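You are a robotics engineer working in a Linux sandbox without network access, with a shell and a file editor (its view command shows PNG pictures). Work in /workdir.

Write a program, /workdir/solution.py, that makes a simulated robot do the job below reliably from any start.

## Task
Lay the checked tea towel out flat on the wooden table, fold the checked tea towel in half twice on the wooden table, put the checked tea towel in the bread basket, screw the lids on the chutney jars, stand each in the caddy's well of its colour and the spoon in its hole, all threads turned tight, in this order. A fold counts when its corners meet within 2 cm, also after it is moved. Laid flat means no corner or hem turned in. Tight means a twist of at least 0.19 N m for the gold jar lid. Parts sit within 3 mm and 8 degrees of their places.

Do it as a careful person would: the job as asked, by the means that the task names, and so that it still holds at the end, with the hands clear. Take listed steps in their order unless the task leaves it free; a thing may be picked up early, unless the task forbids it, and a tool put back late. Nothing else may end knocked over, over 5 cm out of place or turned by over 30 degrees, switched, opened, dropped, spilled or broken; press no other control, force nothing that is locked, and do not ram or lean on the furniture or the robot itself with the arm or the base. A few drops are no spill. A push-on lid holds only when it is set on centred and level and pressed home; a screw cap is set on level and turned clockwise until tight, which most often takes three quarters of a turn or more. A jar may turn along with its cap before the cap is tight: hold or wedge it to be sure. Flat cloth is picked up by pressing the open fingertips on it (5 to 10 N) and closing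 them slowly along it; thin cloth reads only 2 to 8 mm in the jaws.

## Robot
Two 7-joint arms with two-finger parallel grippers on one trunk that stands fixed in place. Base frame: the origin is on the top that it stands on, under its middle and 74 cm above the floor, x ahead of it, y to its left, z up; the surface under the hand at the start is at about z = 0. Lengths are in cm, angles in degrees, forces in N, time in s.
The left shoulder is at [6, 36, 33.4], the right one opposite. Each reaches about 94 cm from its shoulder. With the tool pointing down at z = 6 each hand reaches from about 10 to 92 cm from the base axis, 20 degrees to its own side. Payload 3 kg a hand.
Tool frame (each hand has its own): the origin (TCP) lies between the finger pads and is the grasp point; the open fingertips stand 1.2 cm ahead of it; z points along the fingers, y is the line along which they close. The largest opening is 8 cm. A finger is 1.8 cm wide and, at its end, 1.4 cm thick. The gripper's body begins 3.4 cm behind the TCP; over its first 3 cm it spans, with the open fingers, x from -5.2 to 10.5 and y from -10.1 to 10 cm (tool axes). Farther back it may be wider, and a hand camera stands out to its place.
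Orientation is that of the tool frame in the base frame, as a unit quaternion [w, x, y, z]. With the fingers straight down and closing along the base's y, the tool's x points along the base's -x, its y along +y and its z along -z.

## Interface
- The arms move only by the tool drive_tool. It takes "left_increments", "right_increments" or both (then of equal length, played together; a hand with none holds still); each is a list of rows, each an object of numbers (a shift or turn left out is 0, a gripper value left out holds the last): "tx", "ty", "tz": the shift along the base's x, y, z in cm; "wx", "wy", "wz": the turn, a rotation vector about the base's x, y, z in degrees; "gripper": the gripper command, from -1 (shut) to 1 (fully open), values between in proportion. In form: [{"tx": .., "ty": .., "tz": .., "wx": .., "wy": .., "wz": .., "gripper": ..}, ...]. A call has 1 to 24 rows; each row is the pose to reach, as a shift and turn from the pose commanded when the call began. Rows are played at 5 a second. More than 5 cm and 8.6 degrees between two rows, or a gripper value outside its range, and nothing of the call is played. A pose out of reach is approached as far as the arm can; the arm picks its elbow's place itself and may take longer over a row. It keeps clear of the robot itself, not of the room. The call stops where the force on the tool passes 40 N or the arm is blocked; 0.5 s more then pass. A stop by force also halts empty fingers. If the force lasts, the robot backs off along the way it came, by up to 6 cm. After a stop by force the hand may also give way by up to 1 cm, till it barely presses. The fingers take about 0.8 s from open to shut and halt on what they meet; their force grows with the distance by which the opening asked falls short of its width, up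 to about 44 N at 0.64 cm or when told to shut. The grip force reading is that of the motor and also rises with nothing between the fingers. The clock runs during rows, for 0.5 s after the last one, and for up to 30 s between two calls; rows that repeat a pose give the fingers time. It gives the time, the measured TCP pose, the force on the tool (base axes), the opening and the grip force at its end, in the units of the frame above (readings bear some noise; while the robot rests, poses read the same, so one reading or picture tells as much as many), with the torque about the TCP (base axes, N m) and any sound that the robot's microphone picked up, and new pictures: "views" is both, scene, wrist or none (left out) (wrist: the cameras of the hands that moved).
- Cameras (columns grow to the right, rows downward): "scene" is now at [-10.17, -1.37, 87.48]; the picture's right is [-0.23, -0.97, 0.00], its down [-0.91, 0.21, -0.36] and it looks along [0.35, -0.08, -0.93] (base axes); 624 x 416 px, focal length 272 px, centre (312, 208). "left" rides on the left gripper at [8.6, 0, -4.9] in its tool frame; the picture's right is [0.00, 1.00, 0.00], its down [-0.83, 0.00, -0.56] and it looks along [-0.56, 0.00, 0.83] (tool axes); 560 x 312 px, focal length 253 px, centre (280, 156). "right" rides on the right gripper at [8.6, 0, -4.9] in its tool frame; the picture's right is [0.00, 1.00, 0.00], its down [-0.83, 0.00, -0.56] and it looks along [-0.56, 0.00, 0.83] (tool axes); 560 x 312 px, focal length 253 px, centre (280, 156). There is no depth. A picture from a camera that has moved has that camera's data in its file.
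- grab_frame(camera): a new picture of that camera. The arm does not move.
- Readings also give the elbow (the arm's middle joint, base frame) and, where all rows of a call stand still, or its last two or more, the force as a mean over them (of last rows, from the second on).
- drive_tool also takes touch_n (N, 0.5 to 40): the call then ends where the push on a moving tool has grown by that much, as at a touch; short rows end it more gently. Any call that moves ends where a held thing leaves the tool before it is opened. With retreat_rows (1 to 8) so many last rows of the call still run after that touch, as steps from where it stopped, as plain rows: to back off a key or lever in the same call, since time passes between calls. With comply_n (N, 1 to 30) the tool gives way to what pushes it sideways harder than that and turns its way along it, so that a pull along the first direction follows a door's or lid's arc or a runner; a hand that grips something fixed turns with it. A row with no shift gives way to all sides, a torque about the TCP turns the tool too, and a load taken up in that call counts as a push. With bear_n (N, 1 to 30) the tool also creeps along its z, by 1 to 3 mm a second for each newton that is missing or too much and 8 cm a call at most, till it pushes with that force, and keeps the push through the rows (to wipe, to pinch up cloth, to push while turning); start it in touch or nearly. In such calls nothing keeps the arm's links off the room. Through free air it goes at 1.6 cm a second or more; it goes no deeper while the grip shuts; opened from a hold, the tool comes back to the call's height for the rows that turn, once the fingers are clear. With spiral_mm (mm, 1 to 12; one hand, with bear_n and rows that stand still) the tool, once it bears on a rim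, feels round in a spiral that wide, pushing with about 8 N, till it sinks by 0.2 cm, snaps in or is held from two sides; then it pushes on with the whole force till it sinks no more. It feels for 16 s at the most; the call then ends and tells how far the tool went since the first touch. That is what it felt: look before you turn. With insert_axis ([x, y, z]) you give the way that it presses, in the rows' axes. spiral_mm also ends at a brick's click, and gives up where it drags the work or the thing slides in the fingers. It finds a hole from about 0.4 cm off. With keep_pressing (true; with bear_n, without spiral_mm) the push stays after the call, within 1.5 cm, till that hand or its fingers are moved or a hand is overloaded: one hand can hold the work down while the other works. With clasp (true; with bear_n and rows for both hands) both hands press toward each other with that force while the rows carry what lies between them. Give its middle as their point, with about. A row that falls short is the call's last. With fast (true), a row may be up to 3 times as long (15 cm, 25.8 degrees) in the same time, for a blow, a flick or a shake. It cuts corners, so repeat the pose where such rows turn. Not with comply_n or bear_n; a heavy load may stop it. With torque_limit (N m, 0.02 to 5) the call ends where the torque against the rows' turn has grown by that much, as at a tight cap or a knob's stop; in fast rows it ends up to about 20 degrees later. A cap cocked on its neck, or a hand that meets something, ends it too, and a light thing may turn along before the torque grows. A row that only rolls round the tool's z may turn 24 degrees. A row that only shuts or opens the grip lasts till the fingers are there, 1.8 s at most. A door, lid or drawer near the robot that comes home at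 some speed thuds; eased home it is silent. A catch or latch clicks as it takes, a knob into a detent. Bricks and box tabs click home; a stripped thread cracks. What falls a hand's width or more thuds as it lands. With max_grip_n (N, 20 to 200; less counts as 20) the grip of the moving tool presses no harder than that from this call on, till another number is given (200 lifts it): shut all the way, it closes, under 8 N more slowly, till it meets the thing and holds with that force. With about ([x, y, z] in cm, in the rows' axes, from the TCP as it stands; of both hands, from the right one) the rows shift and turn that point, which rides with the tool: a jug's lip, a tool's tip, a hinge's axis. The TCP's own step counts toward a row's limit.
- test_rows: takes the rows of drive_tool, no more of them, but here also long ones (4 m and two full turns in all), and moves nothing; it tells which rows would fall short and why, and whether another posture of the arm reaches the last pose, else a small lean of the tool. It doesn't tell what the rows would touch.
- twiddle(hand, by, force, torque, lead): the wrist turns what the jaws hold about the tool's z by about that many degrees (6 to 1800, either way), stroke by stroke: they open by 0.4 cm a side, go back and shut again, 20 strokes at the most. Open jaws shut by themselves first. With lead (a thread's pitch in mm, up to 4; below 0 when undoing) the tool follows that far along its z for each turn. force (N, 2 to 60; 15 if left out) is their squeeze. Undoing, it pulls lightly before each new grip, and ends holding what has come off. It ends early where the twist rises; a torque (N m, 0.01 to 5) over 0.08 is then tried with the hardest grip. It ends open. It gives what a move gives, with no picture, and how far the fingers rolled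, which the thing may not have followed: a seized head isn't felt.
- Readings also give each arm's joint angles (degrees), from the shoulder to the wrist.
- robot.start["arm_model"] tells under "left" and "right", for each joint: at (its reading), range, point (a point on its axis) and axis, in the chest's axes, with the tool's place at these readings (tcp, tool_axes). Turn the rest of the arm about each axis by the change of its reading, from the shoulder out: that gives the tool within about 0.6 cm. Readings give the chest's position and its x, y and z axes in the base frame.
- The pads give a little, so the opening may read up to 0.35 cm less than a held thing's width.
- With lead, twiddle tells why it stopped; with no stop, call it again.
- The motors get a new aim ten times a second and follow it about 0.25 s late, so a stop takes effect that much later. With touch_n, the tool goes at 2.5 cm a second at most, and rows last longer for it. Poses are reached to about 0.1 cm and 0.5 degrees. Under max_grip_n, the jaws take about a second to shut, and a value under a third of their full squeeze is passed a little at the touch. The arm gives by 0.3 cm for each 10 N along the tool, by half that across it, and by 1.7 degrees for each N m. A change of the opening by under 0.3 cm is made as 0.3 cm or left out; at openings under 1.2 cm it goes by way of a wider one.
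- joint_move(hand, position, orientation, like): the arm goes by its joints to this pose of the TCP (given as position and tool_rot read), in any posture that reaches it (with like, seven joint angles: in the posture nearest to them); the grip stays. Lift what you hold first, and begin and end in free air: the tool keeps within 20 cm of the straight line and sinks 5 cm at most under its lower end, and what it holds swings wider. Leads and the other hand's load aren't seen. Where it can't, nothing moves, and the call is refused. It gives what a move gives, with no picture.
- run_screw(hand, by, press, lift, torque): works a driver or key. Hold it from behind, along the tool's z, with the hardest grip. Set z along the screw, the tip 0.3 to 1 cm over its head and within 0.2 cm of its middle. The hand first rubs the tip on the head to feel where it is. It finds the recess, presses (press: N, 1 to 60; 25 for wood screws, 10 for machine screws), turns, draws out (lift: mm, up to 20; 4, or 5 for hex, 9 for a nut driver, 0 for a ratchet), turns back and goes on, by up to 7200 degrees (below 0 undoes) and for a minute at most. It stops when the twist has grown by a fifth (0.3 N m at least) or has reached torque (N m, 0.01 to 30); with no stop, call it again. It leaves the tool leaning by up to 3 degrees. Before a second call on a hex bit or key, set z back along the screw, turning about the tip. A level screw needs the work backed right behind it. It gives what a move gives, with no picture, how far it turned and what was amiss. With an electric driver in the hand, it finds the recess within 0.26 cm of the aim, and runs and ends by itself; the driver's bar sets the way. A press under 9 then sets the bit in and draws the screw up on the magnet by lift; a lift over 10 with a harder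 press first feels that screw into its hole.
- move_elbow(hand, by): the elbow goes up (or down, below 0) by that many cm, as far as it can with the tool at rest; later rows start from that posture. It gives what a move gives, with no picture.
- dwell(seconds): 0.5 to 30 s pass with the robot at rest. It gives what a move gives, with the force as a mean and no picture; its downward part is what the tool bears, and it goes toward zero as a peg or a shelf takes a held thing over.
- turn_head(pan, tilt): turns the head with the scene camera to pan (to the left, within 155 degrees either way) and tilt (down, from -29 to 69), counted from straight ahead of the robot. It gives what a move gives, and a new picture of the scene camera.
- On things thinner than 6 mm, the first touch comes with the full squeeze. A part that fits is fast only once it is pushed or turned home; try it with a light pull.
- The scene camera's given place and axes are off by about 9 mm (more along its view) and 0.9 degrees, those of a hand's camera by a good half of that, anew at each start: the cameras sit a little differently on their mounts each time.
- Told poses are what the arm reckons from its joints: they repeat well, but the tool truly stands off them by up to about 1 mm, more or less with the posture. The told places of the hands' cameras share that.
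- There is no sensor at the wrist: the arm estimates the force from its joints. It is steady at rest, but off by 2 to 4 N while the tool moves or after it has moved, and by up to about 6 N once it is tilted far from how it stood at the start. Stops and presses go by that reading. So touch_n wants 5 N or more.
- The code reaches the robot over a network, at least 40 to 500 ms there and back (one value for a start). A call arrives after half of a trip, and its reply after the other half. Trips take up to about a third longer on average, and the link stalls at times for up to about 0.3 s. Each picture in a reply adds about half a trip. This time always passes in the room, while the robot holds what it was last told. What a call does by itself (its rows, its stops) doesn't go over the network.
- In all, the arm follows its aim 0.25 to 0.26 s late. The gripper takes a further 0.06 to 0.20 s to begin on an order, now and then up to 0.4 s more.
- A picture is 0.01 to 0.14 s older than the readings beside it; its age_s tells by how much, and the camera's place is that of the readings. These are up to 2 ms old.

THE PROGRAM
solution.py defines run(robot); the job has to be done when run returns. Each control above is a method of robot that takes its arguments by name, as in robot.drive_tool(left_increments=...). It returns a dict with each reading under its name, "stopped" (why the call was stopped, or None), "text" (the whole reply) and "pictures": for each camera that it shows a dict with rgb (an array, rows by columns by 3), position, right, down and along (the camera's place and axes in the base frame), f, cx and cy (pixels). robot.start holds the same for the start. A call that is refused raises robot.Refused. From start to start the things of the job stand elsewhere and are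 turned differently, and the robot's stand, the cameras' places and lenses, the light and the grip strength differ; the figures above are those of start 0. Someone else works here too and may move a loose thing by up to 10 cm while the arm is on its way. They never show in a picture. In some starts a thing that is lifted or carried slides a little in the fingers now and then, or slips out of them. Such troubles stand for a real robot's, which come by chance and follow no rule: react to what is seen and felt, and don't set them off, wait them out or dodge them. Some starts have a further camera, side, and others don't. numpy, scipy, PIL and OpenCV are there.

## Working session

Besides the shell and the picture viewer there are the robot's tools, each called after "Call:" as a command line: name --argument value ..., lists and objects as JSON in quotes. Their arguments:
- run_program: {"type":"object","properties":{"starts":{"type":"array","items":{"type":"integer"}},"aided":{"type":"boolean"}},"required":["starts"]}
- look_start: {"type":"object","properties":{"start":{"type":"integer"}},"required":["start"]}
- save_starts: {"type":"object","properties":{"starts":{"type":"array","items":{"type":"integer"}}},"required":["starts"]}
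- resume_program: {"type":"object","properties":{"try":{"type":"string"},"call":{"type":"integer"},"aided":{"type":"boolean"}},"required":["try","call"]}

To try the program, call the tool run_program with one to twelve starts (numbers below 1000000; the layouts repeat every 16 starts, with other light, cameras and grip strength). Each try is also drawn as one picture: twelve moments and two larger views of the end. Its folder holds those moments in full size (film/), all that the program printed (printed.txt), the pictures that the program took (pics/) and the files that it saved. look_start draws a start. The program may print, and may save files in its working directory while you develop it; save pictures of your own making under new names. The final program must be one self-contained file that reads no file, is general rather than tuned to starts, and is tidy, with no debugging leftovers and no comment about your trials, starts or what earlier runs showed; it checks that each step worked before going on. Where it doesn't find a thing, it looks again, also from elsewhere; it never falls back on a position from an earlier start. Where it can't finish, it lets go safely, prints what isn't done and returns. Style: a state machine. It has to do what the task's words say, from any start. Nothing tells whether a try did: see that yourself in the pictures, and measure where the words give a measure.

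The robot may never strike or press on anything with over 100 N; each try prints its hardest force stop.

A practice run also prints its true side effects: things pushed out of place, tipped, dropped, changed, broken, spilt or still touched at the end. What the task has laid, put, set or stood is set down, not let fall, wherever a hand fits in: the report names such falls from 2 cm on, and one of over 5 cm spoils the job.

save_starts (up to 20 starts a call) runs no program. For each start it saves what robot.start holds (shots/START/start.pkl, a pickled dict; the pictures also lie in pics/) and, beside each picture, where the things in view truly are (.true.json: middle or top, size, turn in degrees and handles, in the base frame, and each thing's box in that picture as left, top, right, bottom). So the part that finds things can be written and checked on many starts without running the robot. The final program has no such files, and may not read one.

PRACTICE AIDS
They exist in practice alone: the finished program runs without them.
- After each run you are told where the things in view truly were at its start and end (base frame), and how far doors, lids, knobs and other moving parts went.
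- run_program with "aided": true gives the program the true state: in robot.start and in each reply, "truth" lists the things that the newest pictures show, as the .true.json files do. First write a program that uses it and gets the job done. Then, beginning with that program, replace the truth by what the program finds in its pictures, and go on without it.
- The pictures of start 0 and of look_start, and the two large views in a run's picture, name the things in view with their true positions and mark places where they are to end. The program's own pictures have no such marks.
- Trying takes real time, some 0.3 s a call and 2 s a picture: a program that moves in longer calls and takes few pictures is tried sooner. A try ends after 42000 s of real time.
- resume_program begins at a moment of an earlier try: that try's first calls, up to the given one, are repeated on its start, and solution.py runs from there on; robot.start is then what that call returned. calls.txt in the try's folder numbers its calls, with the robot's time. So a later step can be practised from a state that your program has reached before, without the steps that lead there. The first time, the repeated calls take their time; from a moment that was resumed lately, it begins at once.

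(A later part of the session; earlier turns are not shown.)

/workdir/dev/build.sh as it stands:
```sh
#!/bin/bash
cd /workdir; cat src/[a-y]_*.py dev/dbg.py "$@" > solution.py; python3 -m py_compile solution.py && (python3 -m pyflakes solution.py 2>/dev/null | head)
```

```bash
cd /workdir && cat src/a_base.py src/f_robot.py
```

```text
"""Folds the tea towel into the bread basket, closes the chutney jars and fills the caddy.

Lengths are in cm, angles in degrees and forces in N, all in the base frame. A pose is
[x, y, z, yaw, lean, roll]: with the last three at zero the fingers point down and close along y;
lean tips them toward the heading `yaw` (away from the hand camera), roll toward `yaw` + 90.
"""
import contextlib
import itertools
import math
from typing import NamedTuple

import cv2
import numpy as np
from scipy import ndimage
from scipy.optimize import least_squares
from scipy.spatial.transform import Rotation

HANDS = ("left", "right")
SHOULDER = {"left": np.array([6.0, 36.0]), "right": np.array([6.0, -36.0])}
MID_YAW = {"left": -45.0, "right": 45.0}  # middle of the wrist's range, counted from the arm's heading
YAW_RANGE = 135.0
MAX_ROWS = 24
ROW_KEYS = ("tx", "ty", "tz", "wx", "wy", "wz")


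class Setback(Exception):
    """A step did not work as planned; the state machine looks again and repeats it."""


class OutOfReach(Setback):
    """A hand did not get to a pose."""


# ---------------------------------------------------------------- geometry

def vec(*values):
    return np.array(values, float)


def norm(v):
    return float(np.linalg.norm(v))


def unit(v):
    return np.asarray(v, float) / max(norm(v), 1e-9)


def heading(v):
    return math.degrees(math.atan2(v[1], v[0]))


def toward(angle):
    return vec(math.cos(math.radians(angle)), math.sin(math.radians(angle)))


def left_of(v):
    return vec(-v[1], v[0])


def nearest_turn(angle, wanted, period=360.0):
    """The angle, changed by whole periods, that lies nearest to `wanted`."""
    return (angle - wanted + period / 2) % period - period / 2 + wanted


def pose(xy, z, yaw=0.0, lean=0.0, roll=0.0):
    return vec(xy[0], xy[1], z, yaw, lean, roll)


def shifted(p, xy=(0.0, 0.0), z=0.0, yaw=0.0):
    return p + pose(xy, z, yaw)


def at_height(p, z):
    return pose(p, z, *p[3:])


def rotation(p):
    return Rotation.from_euler("ZXY", [p[3], p[5], 180.0 - p[4]], degrees=True)


def mid_yaw(hand, xy):
    """The yaw at which the wrist stands in the middle of its range over this place."""
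    return heading(np.asarray(xy[:2]) - SHOULDER[hand]) + MID_YAW[hand]


def gripper_value(opening):
    return float(np.clip(opening / 4.0 - 1.0, -1.0, 1.0))


def rows_along(poses, opening=None):
    """The rows that lead from the first of these poses through the others."""
    rows, turn = [], np.zeros(3)
    for p in poses[1:]:
        short = (rotation(p) * rotation(poses[0]).inv()).as_rotvec(degrees=True)
        turn = min((short + 360 * k * unit(short) for k in (-1, 0, 1)), key=lambda t, last=turn: norm(t - last))
        rows.append(dict(zip(ROW_KEYS, map(float, np.r_[p[:3] - poses[0][:3], turn]))))
        if opening is not None:
            rows[-1]["gripper"] = gripper_value(opening)
    return rows


# ---------------------------------------------------------------- motion

class Arms:
    """Moves the hands through poses and keeps the newest readings."""

    def __init__(self, robot):
        self.robot = robot
        self.reading = robot.start

    def call(self, name, **arguments):
        try:
            reply = getattr(self.robot, name)(**arguments)
        except self.robot.Refused as refusal:
            raise Setback(f"{name} was refused: {refusal}") from refusal
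        if "left_position" in reply:
            self.reading = reply
        return reply

    def rotation(self, hand):
        w, x, y, z = self.reading[hand + "_tool_rot"]
        return Rotation.from_quat([x, y, z, w])

    def pose(self, hand):
        position = self.reading[hand + "_position"]
        yaw, roll, pitch = self.rotation(hand).as_euler("ZXY", degrees=True)
        return vec(*position, nearest_turn(yaw, mid_yaw(hand, position)), nearest_turn(180.0 - pitch, 0.0), roll)

    def width(self, hand):
        return self.reading[hand + "_width"]

    def force(self, hand):
        return np.array(self.reading[hand + "_ft_force"], float)

    def stopped_by(self, words):
        return words in (self.reading["stopped"] or "")

    def play(self, rows, **options):
        """Plays raw rows, given for each hand; tells whether all of them were played."""
        increments = {hand + "_increments": list(hand_rows) for hand, hand_rows in rows.items()}
        return not self.call("drive_tool", **increments, **options)["stopped"]

    def _steps(self, paths, step):
        """Cuts the hands' paths into equally many poses that are short enough for a row each."""
        steps = {hand: [self.pose(hand)] for hand in paths}
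        for index in range(max(len(path) for path in paths.values())):
            goals = [path[min(index, len(path) - 1)] for path in paths.values()]
            changes = [goal - steps[hand][-1] for hand, goal in zip(paths, goals)]
            count = math.ceil(max(max(norm(c[:3]) / step, np.abs(c[3:]).sum() / 8.3, 1e-3) for c in changes))
            for hand, change in zip(paths, changes):
                start = steps[hand][-1]
                steps[hand] += [start + change * i / count for i in range(1, count + 1)]
        return steps

    def move(self, step=4.5, opening=None, touch_n=None, max_grip_n=None, **paths):
        """Moves each named hand to a pose or through a list of poses.

        Returns True on arrival and False where `touch_n` ended the move; any other stop is a setback.
        """
        paths = {hand: np.atleast_2d(np.array(path, float)) for hand, path in paths.items()}
        options = {key: value for key, value in (("touch_n", touch_n), ("max_grip_n", max_grip_n)) if value}
        steps = self._steps(paths, step)
        for first in range(0, len(next(iter(steps.values()))) - 1, MAX_ROWS):
            chunk = {hand: poses[first:first + MAX_ROWS + 1] for hand, poses in steps.items()}
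            if not self.play({hand: rows_along(poses, opening) for hand, poses in chunk.items()}, **options):
                if touch_n and self.stopped_by("as was asked"):
                    return False
                raise Setback(self.reading["stopped"].split(";")[0])
            for hand, poses in chunk.items():
                now = self.pose(hand)
                if norm(now[:3] - poses[-1][:3]) > 1.5 or (rotation(now) * rotation(poses[-1]).inv()).magnitude() > 0.15:
                    raise OutOfReach(f"the {hand} hand fell short of {np.round(poses[-1], 1).tolist()}")
        return True

    def lift(self, hand, z, **options):
        """Raises the hand straight up to this height, if it is lower."""
        if self.pose(hand)[2] < z - 0.2:
            self.move(**{hand: at_height(self.pose(hand), z)}, **options)

    def grip(self, hands, opening, **options):
        hands = [hands] if isinstance(hands, str) else hands
        self.play({hand: [{"gripper": gripper_value(opening)}] * 2 for hand in hands}, **options)

    def reaches(self, hand, path):
        """Tells whether the hand can follow this path from where it is."""
        corners = [self.pose(hand)] + list(np.atleast_2d(np.array(path, float)))
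        poses = corners[:1]
        for a, b in zip(corners, corners[1:]):
            count = math.ceil(max(np.abs(b - a)[3:].sum() / 60.0, 1e-3))
            poses += [a + (b - a) * i / count for i in range(1, count + 1)]
        reply = self.robot.test_rows(**{hand + "_increments": rows_along(poses)})
        return hand + " hand would fall short" not in reply


# ---------------------------------------------------------------- planning moves

FINGERTIP = 1.24  # how far the TCP stands over what the fingertips touch
PLY = 0.1  # how thick one layer of cloth is
SCOOP = {1: (0.13, 0.2), 2: (0.21, 0.5)}  # for so many layers: the step between the fingers, the extra press
PARKED = {"left": pose((48, 40), 30, -20), "right": pose((38, -52), 30, 30)}
HUB = {"left": pose((32, 10), 22, -60), "right": pose((25, 6), 18, 80)}
ROBOT_POSTS = [(6, 36, 9.5, 60), (6, -36, 9.5, 60), (0, 0, 7.5, 90)]  # x, y, radius and height
WRIST_POINTS = [(*(radius * toward(angle)), z) for angle in range(0, 360, 30)
                for radius, z in ((4.5, -11), (5, -16), (6, -21), (6, -27))]
WALL = 78.3
STAND_FRONT, STAND_END, STAND_TOP, STAND_SLOPE = 50.0, 3.0, 26.6, 2.1  # the wedge that is left to the leaflet


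def hand_points(opening):
    """Points on the outside of the fingers, the gripper's body and its camera, in tool axes."""
    fingers = [(x, side * (opening / 2 + y), z) for side in (-1, 1) for x in (-0.9, 0.9)
               for z, thickness in ((1.2, 1.4), (-1.0, 2.0), (-3.4, 2.8)) for y in (0, thickness)]
    body = [(x, y, z) for x in (-3.2, 0, 3.2) for y in np.linspace(-10.2, 10.2, 11) for z in (-3.4, -10)]
    camera = [(x, y, -4.7) for x in (-5.4, 5.5, 8, 10.9) for y in (-2, 0, 2)]
    return np.array(fingers + body + camera)


def clearance(p, opening, posts):
    """The least gap between the hand at this pose and a number of upright posts."""
    points, posts = rotation(p).apply(hand_points(opening)) + p[:3], np.array(posts + ROBOT_POSTS)
    beside = np.linalg.norm(points[:, None, :2] - posts[:, :2], axis=2) - posts[:, 2]
    return float(np.maximum(beside, points[:, None, 2] - posts[:, 3]).min())


def room_at_back(p):
    """The least gap between the hand and wrist at this pose and the wall or the leaflet before it."""
    x, y, z = (rotation(p).apply(np.r_[hand_points(5.0), WRIST_POINTS]) + p[:3]).T
    before = (z - STAND_SLOPE * (x - STAND_FRONT)) / math.hypot(1, STAND_SLOPE)
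    return float(min(np.max([y - STAND_END, z - STAND_TOP, before], axis=0).min(), WALL - x.max()))


def contact_height(p, layers):
    """How high the TCP stands when the fingertips meet so many layers of cloth."""
    lean = math.radians(abs(p[4]))
    return FINGERTIP * math.cos(lean) + 0.9 * math.sin(lean) + 0.04 + PLY * layers


def tipped(p, direction, angle):
    """The pose rolled so that the fingers tip toward this direction, which lowers the finger on the other side."""
    return pose(p, p[2], p[3], p[4], math.copysign(angle, direction @ toward(p[3] + 90)))


class Worker(Arms):
    """The arms together with their cameras."""

    def __init__(self, robot):
        super().__init__(robot)
        self.lenses = {hand: Lens() for hand in HANDS}
        self.posts = []  # what stands on the table and is to be kept clear of

    def view(self, hand):
        return View(self.call("grab_frame", camera=hand)["pictures"][hand], self.lenses[hand])

    def is_free(self, p, opening=5.5):
        return min(room_at_back(p), clearance(p, opening, self.posts)) > 0.3

    def route(self, hand, goal, over):
        """A clear way to the goal that stays at the height `over` or above and is in reach, or None."""
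        now = self.pose(hand)
        rise, arrive = (at_height(p, max(p[2], over)) for p in (now, goal))
        hub = at_height(HUB[hand], max(HUB[hand][2], over))
        margin = min(3.0, room_at_back(now), room_at_back(goal)) - 0.3
        retreats = [shifted(now, shift, 4) for shift in (16 * unit(SHOULDER[hand] + (25, 0) - now[:2]), (-18, 0))]
        before = pose((min(goal[0], STAND_FRONT - 8), goal[1]), *arrive[2:])
        for path in ([rise, arrive, goal], [rise, pose(hub, hub[2], *now[3:]), hub, before, arrive, goal],
                     *([shifted(now, z=2), p, at_height(p, max(p[2], over)), arrive, goal] for p in retreats)):
            passed = np.concatenate([np.linspace(a, b, 15) for a, b in zip(path, path[1:])])
            if min(map(room_at_back, passed)) > margin and self.reaches(hand, path):
                return path
        return None

    def travel(self, hand, goals, over=16.0, **options):
        """Goes to the first of these poses that can be reached, and returns it."""
        for _ in range(2):
            for goal in np.atleast_2d(goals):
                path = self.route(hand, goal, over)
                if path is not None:
                    with contextlib.suppress(OutOfReach):
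                        self.move(**{hand: path}, **options)
                        return goal
            self.raise_elbows(*HANDS)
        raise OutOfReach(f"the {hand} hand cannot reach {np.round(np.atleast_2d(goals)[0], 1).tolist()}")

    def raise_elbows(self, *hands):
        """Brings back elbows that have swung sideways, where they hinder both arms."""
        for hand in hands:
            with contextlib.suppress(Setback):
                self.call("move_elbow", hand=hand, by=20.0)

    def look_down(self, hand, xy, height, lean=-22.0, over=16.0, yaws=(45, 10, 80, -25, 120)):
        """A picture from straight above a place."""
        side = 1 if hand == "right" else -1
        self.travel(hand, [view_pose(xy, height, side * yaw, lean) for yaw in yaws], over)
        return self.view(hand)

    def feel_down(self, hand, z, step=0.5, force=6):
        """Lowers the hand toward this height till it touches something; returns the height where it stands."""
        self.move(**{hand: at_height(self.pose(hand), z)}, step=step, touch_n=force)
        return self.pose(hand)[2]

    def holds(self, hand, least, most):
        return least < self.width(hand) < most and self.reading[hand + "_gripper_force"] > 2

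    def park(self, hand):
        if norm(self.pose(hand)[:3] - PARKED[hand][:3]) > 1:
            self.travel(hand, PARKED[hand], over=22.0)
            self.raise_elbows(hand)

    def pinch(self, grasps, opening, layers=1):
        """Presses the open fingertips on flat cloth and closes them slowly along it; tells whether they hold it."""
        touch = {hand: contact_height(p, layers) for hand, p in grasps.items()}
        self.press_down({hand: at_height(p, touch[hand]) for hand, p in grasps.items()}, opening)
        rise = {hand: float(np.clip(self.pose(hand)[2] - touch[hand], -0.15, 0.6)) for hand in grasps}
        for _ in range(3):
            widths = np.r_[np.linspace(opening, 0, math.ceil(opening / 0.72) + 1)[1:], 0, 0]
            if self.play({hand: [{"gripper": gripper_value(width), "tx": 0.001 * i, "tz": rise[hand]}
                                 for i, width in enumerate(widths)] for hand in grasps}):
                break
            opening, rise = max(0.1, *(self.width(hand) for hand in grasps)), dict.fromkeys(grasps, -0.1)
        self.move(**{hand: at_height(self.pose(hand), touch[hand] + 2.0) for hand in grasps}, opening=0, step=1.5)
        return all(self.has_cloth(hand) for hand in grasps)

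    def press_down(self, touching, opening):
        """Eases the open fingertips down to a little below these poses, where they bear with about 7 N."""
        self.move(**{hand: shifted(p, z=2.5) for hand, p in touching.items()}, opening=opening, step=3.0)
        descent = [{"tz": z - 2.5} for z in (1.5, 0.8, 0.45, 0.3, 0.2, 0.1, 0.0, -0.1, -0.2, -0.27, -0.27)]
        self.play(dict.fromkeys(touching, descent))

    def scoop(self, pins, outward, opening, layers):
        """Takes up all layers at an edge of the towel.

        One finger pins them at the place given for the hand, while the other one, on the `outward`
        side, scrapes along the table toward it.
        """
        step, press = SCOOP[layers]

        def at(pin, width):
            roll = math.atan2(step, max(width, 1.5) + 1.4)
            z = contact_height(pin, 0) - 0.04 + step - width / 2 * math.sin(roll)
            return tipped(pose(pin[:2] + max(width, 0.8) / 2 * outward, z, *pin[3:]), -outward, math.degrees(roll))

        widths = np.r_[opening, np.linspace(opening, 0, 11), 0, 0]
        for share in (1.0, 0.5, 0.0):
            self.press_down({hand: at(pin, opening) for hand, pin in pins.items()}, opening)
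            if self.play_grips({hand: [at(pin, opening)] + [shifted(at(pin, width), z=-share * press) for width in widths]
                                for hand, pin in pins.items()}, widths):
                break
        self.move(**{hand: pose(self.pose(hand), 3.5, *pin[3:]) for hand, pin in pins.items()}, opening=0, step=1.5)

    def play_grips(self, paths, widths):
        """Goes from the first pose of each path through the others, a row each, with these openings of the jaws."""
        return self.play({hand: [dict(row, gripper=gripper_value(width), tx=row["tx"] + 0.001 * i)
                                 for i, (row, width) in enumerate(zip(rows_along(path), widths))]
                          for hand, path in paths.items()})

    def shut_gently(self, hand, shift=vec(0, 0, 0)):
        """Closes the jaws slowly on the cloth between them, while the hand moves by so much."""
        shares = vec(1, 0.84, 0.68, 0.53, 0.39, 0.27, 0.16, 0.06, 0, 0)
        self.play_grips({hand: [self.pose(hand) + (1 - share) * np.r_[shift, 0, 0, 0] for share in shares]},
                        self.width(hand) * shares[1:])
        self.grip(hand, 0)
        self.check_cloth(hand)

    def has_cloth(self, hand):
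        return self.holds(hand, 0.1, 2.5)

    def check_cloth(self, *hands):
        for hand in hands:
            if not self.has_cloth(hand):
                raise Setback(f"the {hand} hand has no hold on the towel")

    def carry(self, step=3.0, **paths):
        self.move(step=step, opening=0, **paths)
        self.check_cloth(*paths)

    def release(self, hands, opening=3.5, z=12.0):
        """Opens the fingers and raises the hands straight up."""
        self.play({hand: [{"gripper": gripper_value(opening)}] for hand in hands})
        self.move(**{hand: at_height(self.pose(hand), max(z, self.pose(hand)[2])) for hand in hands})
```

```bash
cd /workdir && cat runs/170_start37/printed.txt | tail -40; tail -12 runs/170_start37/calls.txt | cut -c1-400; ls dev; cat dev/k2.py dev/rb.sh dev/fb.sh
```

```text
213 326.9 s grab_frame
214 332.6 s drive_tool
215 338.0 s drive_tool
216 338.8 s drive_tool
217 341.4 s drive_tool
218 345.2 s drive_tool
219 346.2 s drive_tool
220 346.3 s grab_frame
221 351.7 s drive_tool
222 355.1 s drive_tool
223 356.4 s drive_tool
224 357.2 s drive_tool
build.sh
c1.py
cam.py
clib.py
data.py
dbg.py
drag.py
e1.py
e2.py
e3.py
ed.py
env.py
f2.py
f2pics.py
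f3.py
f4.py
f5.py
f6.py
f7.py
f8.py
f9.py
fb.sh
first.py
flib.py
fold.py
full.py
g1.py
g2.py
h6.pkl
j1.py
j2.py
j3.py
k1.py
k2.py
kin.py
l.sh
l6.pkl
last.sh
leaf.py
lg.sh
lib0.py
ls.sh
m2.py
m3.py
m6.pkl
mont.py
montr.py
mv.py
o.sh
r.sh
r1.py
r2.py
r3.py
r4.py
r5.py
rb.sh
reach.py
resume.txt
sc.py
seq.py
shelf.py
side.py
spy.py
t1.py
t10.py
t11.py
t11lib.py
t12.py
t13.py
t14.py
t15.py
t16.py
t17.py
t18.py
t19.py
t2.py
t20.py
t21.py
t22.py
t22lib.py
t23.py
t24.py
t25.py
t26.py
t27.py
t28.py
t29.py
t3.py
t4.py
t5.py
t6.py
t7.py
t8.py
t9.py
tp.py
trail.py
v1.py
v10.py
v2.py
v3.py
v4.py
v5.py
v6.py
v7.py
v8.py
v9.py
variant.txt
x1.py
zoom.py
def until(T, name, state='survey', n=12):
    state = getattr(T, state)
    for _ in range(n):
        if state is None or state.__name__ == name: return
        if state.__name__ == 'hang_from_corner': break
        state = state()
    raise Setback('did not get to ' + name)
#!/bin/bash
cd /workdir; echo 0 > dev/variant.txt; dev/build.sh dev/clib.py dev/flib.py "$@" src/z_main.py dev/full.py dev/r5.py
#!/bin/bash
cd /workdir; dev/build.sh dev/clib.py dev/flib.py src/z_main.py dev/full.py "$@"
```

```bash
cd /workdir && ls runs/170_start37 runs/170_start37/film; cat dev/o.sh dev/build.sh dev/full.py dev/r5.py dev/k1.py; dev/o.sh 170 | tail -40 | cut -c1-260
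```

```text
runs/170_start37:
calls.txt
film
film.png
log.txt
pics
printed.txt
solution.py

runs/170_start37/film:
00_291s.png
01_291s.png
02_291s.png
03_291s.png
04_306s.png
05_306s.png
06_324s.png
07_324s.png
08_341s.png
09_341s.png
10_357s.png
11_357s.png
#!/bin/bash
for r in "$@"; do for d in /workdir/runs/${r}_*; do echo ${d##*/}; grep -vE "^(MOUNTS|WOOD|POSTS|variant|\[)|^ +(look|open|basket)" $d/log.txt | cut -c1-170; done; done
#!/bin/bash
cd /workdir; cat src/[a-y]_*.py dev/dbg.py "$@" > solution.py; python3 -m py_compile solution.py && (python3 -m pyflakes solution.py 2>/dev/null | head)
_run, _wt = run, work_through
def hook(cls, name, after=None):
    f = getattr(cls, name)
    def g(self, *a, **k):
        if name == 'survey' and time.time() - _T0 > LIMIT[0] * 60 and self.stage == CRUMPLED or time.time() - _T0 > LIMIT[1] * 60: raise SystemExit
        if name == 'take_spoon' and not LIMIT[2]: raise SystemExit
        log(name, getattr(self, 'colour', ''), self.worker.reading['time_s'], 'call', NCALL[0])
        try: r = f(self, *a, **k)
        except Setback as e: log('SETBACK', e); raise
        if after: after(self)
        return r
    g.__name__ = name; setattr(cls, name, g)
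def after(cls, name, fn):
    f = getattr(cls, name)
    def g(self, *a, **k):
        r = f(self, *a, **k); fn(self, r, *a); return r
    g.__name__ = name; setattr(cls, name, g)
def hooks():
    instrument(None, None)
    for n in 'survey hang_from_corner stretch_diagonal spread_from_edge spread_from_side lay_flat smooth bring_back fold_once turn_strip straighten fold_again take_corners hand_over recover fetch'.split():
        if hasattr(TowelWork, n): hook(TowelWork, n)
    hook(TowelWork, 'put_in_basket'); hook(TowelWork, 'check_basket', lambda T: log('   BASKET', T.basket.centre, T.basket.yaw, tw(), spreadc()))
    for n in 'take_spoon cap_jar screw_lid reseat_lid stand_jar stand_spoon check_result recover'.split(): hook(JarWork, n)
    after(Worker, 'scoop', lambda w, r, pins, *a: (log('   scoop', *['%s %s w%.2f' % (h[0], pins[h][:2], w.width(h)) for h in pins]), [w.view(h) for h in pins if VIEWS and len(pins) == 1]))
    _wo, _pg = TowelWork.wipe_open, Worker.play_grips
    def wo(T, fold, flap, layers):
        w = T.worker
        def pg(w, *a):
            r = _pg(w, *a)
            if 'out of reach' in w.reading['text']: log('   SHORT', w.reading['text'].split('\n')[-1][:150])
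            if TRUTH and VIEWS: [w.view(h) for h in HANDS]; rel(fold, 'step')
            return r
        if TRUTH: w.call('grab_frame', camera='scene'); rel(fold, 'low flap %.2f' % flap)
        Worker.play_grips = pg
        try: _wo(T, fold, flap, layers)
        finally: Worker.play_grips = _pg
        if TRUTH: w.call('grab_frame', camera='scene'); rel(fold, 'wiped')
        LAST[:] = [fold]
    TowelWork.wipe_open = wo
    after(TowelWork, 'stroke_down', lambda T, r, h, *a: (offs(T.worker, 'stroked', h) if h == 'right' else (T.worker.call('grab_frame', camera='scene'), rel(LAST[0], 'pressed'))) if TRUTH else 0)
    after(TowelWork, 'hand_over', lambda T, r: offs(T.worker, 'given', 'right') if TRUTH else 0)
    after(Worker, 'release', lambda w, r, h, *a: offs(w, 'free', 'right') if TRUTH and a == (3.0, 8.0) else 0)
    after(TowelWork, 'left_lying', lambda T, r, h, f: log('   left_lying', h, r) if r else 0)
    after(TowelWork, 'far_edge', lambda T, r, g, *a: log('   far_edge', g, r[0] - g, '%.1f' % heading(r[1])))
    after(Worker, 'press_down', lambda w, r, t, o: log('   press', *['%s F%.1f dz%.2f r%.2f' % (h[0], w.force(h)[2], w.pose(h)[2] - t[h][2], w.pose(h)[5] - t[h][5]) for h in t]))
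    after(Worker, 'shut_gently', lambda w, r, h, *a: offs(w, 'shut', h) if TRUTH else 0)
    after(TowelWork, 'let_go_outward', lambda T, r: offs(T.worker, 'let go', 'left') if TRUTH else 0)
    _g = Worker.grip
    def grip(self, h, o, **k):
        _g(self, h, o, **k)
        if o == 0: log('   grip', h, self.width(h))
    Worker.grip = grip
    _fb = find_basket
    def fb(view, near, reach):
        r = _fb(view, near, reach); t = [x for x in true('basket') if 'centre' in x]
        log('   basket', r and (r.centre, r.yaw), t and (t[0]['centre'][:2], t[0]['yaw'] + 90)); return r
    globals()['find_basket'] = fb
def rel(fold, tag):
    t = true('towel')
    if not t: return
    c = np.array(t[0]['own_corners']); E = np.array([fold.way, left_of(fold.way)]).T; q = (c[:, :2] - fold.origin) @ E
    log('  ', tag, *['%d:(%.1f,%.1f|%.1f)' % (i, *q[i], c[i, 2]) for i in range(4)], spreadc() if abs(fold.way[1]) > .7 else '')
LAST = []
VIEWS = False
LIMIT = (35, 80, True)
def work_through(work, state, *a):
    if isinstance(work, TowelWork):
        w = work.worker; log('MOUNTS', [l.mount.tolist() for l in w.lenses.values()]); log('WOOD', [l.wood.tolist() for l in w.lenses.values()]); log('POSTS', np.array(w.posts).tolist())
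    return _wt(work, state, *a)
def run(robot):
    hooks()
    import traceback, sys; sys.stdout = _LOG
    try: _run(robot)
    except SystemExit: pass
    except Exception: log(traceback.format_exc()); builtins.print('CRASH', file=sys.__stdout__)
    finally:
        log('end call', NCALL[0], round(time.time() - _T0)); pickle.dump(TRUTH.get('all'), open('truth.pkl', 'wb'))
def run(robot):
    hooks(); globals()['instrument'] = lambda *a: None
    w, J, T, spec = restore(robot)
    try: exec(' '.join(spec) or '_wt(T, T.survey, T.survey, 8)')
    except Setback as e: log("SETBACK", e)
    log('end call', NCALL[0])
def edgewise(xy, z, spin, dip=15.0, aim=-90.0):
    turned = rotation(pose(xy, z, aim, 90 - dip)) * Rotation.from_euler("Z", spin - 90, degrees=True).inv()
    yaw, roll, pitch = turned.as_euler("ZXY", degrees=True)
    return pose(xy, z, nearest_turn(yaw, aim), nearest_turn(180.0 - pitch, 0.0), roll)
def spy(w):
    w.travel('right', [view_pose(vec(43, 14), 22, 80, 33)], over=22)
def turn_strip(T):
    w = T.worker; T.find_towel(); T.misfit(HALVED); box = T.box
    z = contact_height(pose((0, 0), 0), 2) - 0.3
    p = pose(box.centre, z, box.yaw - 135)
    w.travel('left', at_height(p, 3), over=12, opening=8.0)
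    w.move(left=p, step=0.3); q = w.pose('left')
    w.move(left=[q + pose((-1, 2), 0, 45), q + pose((-3, 9), 0, 90 - box.yaw)], step=0.4)
    w.lift('left', 10)
    T.place = vec(54, 36)
    T.find_towel(); log('misfit', T.misfit(HALVED)); box = T.box
    press = box.point(0, box.breadth / 2 - 5)
    p = pose(press, z, box.yaw - 90)
    w.travel('left', at_height(p, 3), over=12, opening=8.0)
    w.move(left=p, step=0.3); q = w.pose('left')
    w.move(left=pose((46, TABLE_EDGE + OVERHANG - 5), q[2], -90), step=0.7)
    w.lift('left', 10)
    log('placed call', NCALL[0])
    spy(w); w.view('right'); see(w, 'placed')
def edge_fold(T, end=65.8, path=None, dip=15, hold=1.6, inset=1.3, z0=0.45):
    w = T.worker; y = TABLE_EDGE + OVERHANG - inset; x0 = end - hold; R = LENGTH / 2 - hold; xm = end - LENGTH / 2
    g = edgewise((x0, y), z0, 180, dip)
    w.move(left=[pose((x0 - 4, y), 20, 0), shifted(g, (0, 7), 10), shifted(g, (0, 5), 0)], opening=6.5); st(w, 'left', 'before')
    w.view('left')
    w.move(left=shifted(g, z=-0.3), step=1.0, touch_n=8)
    w.shut_gently('left', 0.3); w.view('left'); see(w, 'taken'); log('taken call', NCALL[0])
    for u, v, spin, d in path or [(0.9, 0.3, 150, 10), (0.6, 0.65, 120, 0), (0, 0.85, 80, 0), (-0.6, 0.6, 45, 0), (-0.9, 0.3, 22, 10), (-1, 0.13, 5, 15)]:
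        a = w.pose('left'); w.carry(left=edgewise((xm + u * R, y), v * R, spin, d), step=2.0); st(w, 'left', 'arc'); w.view('right'); log('   ', tw())
    w.view('left')
def arc(T, path, step=2.0, each=True, x0=64.2, x1=25.1, y=52.0):
    w = T.worker; xm, R = (x0 + x1) / 2, (x0 - x1) / 2
    poses = [edgewise((xm + p[0] * R, y + (p[4] if len(p) > 4 else 0)), p[1] * R, p[2], p[3]) for p in path]
    for p in poses if each else [poses]:
        w.carry(left=p, step=step); w.view('right')
    log('   ', tw()); st(w, 'left', 'end')
V0 = [(0.9,.3,150,10),(0.6,.65,125,0),(0.1,.88,105,-10),(-.4,.75,100,-10),(-.75,.45,90,-10),(-.93,.22,60,0),(-1,.12,10,15)]
V1 = [(0.85,.3,130,10),(0.5,.45,90,0),(0,.45,60,-10),(-.5,.4,45,-10),(-.9,.25,30,0),(-1,.12,10,15)]
V2 = [(0.9,.3,150,10),(0.6,.68,125,0),(0,.88,95,-15),(-.6,.66,65,-25),(-.9,.33,45,-20),(-1,.12,25,5)]
V3 = [(0.9,.3,150,10),(0.6,.65,120,5),(0,.85,75,10),(-.6,.72,40,20,-2.5),(-.95,.55,15,30,-3.5),(-1,.3,8,22,-1.0),(-1,.12,8,15,0)]
V4 = [(0.9,.3,150,10),(0.6,.65,120,0),(0,.85,80,0),(-.6,.65,45,0),(-.95,.42,25,5),(-1.03,.25,15,10),(-1,.12,8,15)]
V5 = [(0.9,.3,150,10),(0.6,.65,120,5),(0,.88,80,5),(-.5,.72,70,5),(-.85,.42,60,5),(-.97,.22,45,5),(-1,.12,10,15)]
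def place_lr(T):
    w = T.worker; T.find_towel(); T.misfit(HALVED); box = T.box
    press = box.point(0, box.breadth / 2 - 6)
    T.slide(press, vec(58 - box.depth / 2, TABLE_EDGE + OVERHANG + 0.3 - 6) - press, 2, -box.yaw)
    w.travel('right', [view_pose(vec(30, 8), 26, 45, 25)], over=24); w.view('right'); see(w, 'placed'); log('placed call', NCALL[0])
L0 = [(0.9,.3,-45),(0.6,.65,-25),(0.1,.88,-10),(-.4,.75,0),(-.75,.45,10),(-.87,.26,28)]
def lr_fold(T, d, path=L0):
    w = T.worker; x, y = 58 - d, 52.0; ym = 33.4; R = y - ym
    g = pose((x, y), 0.7, 0, 0, -65)
    w.move(left=[pose((x, y - 2), 20), shifted(g, (0, 7), 10), shifted(g, (0, 5), 0.5)], opening=6.5)
    w.move(left=shifted(g, z=-0.3), step=1.0, touch_n=8)
    w.shut_gently('left', 0.3); w.view('left')
    for u, v, roll in path:
        w.carry(left=pose((x, ym + u * R), v * R, 0, 0, roll), step=2.0); w.view('right')
    log('   ', tw())
    p = w.pose('left')
    w.play_grips({'left': [p] + [shifted(p, (0, -0.45 * o), 0.0) for o in (1.5, 3, 4.5, 6, 6)]}, (1.5, 3, 4.5, 6, 6)); w.view('right')
    w.move(left=pose((x, p[1] - 3), 14, 0, 0, 0)); w.view('right'); see(w, 'free')
170_start37
survey  290.7 call 193
turn_strip  295.2 call 196
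survey  307.4 call 201
bring_back  313.8 call 205
survey  323.6 call 210
fold_again  326.8 call 213
   grip left 0.27
   shut c2 [26.8 52.8  0.6] 3:(-0.4,-0.1,0.2) 0:(39.0,0.0,0.2) 1:(39.3,-0.3,-1.1) SPREAD 39.72 mid [46.2, 45.4, 0.2] w 0.27 2.73 call 220
SETBACK the left hand fell short of [55.7, 55.0, 21.6, 40.9, -40.9, 0.0]
SETBACK the left hand fell short of [55.7, 55.0, 21.6, 40.9, -40.9, 0.0]
end call 224
```

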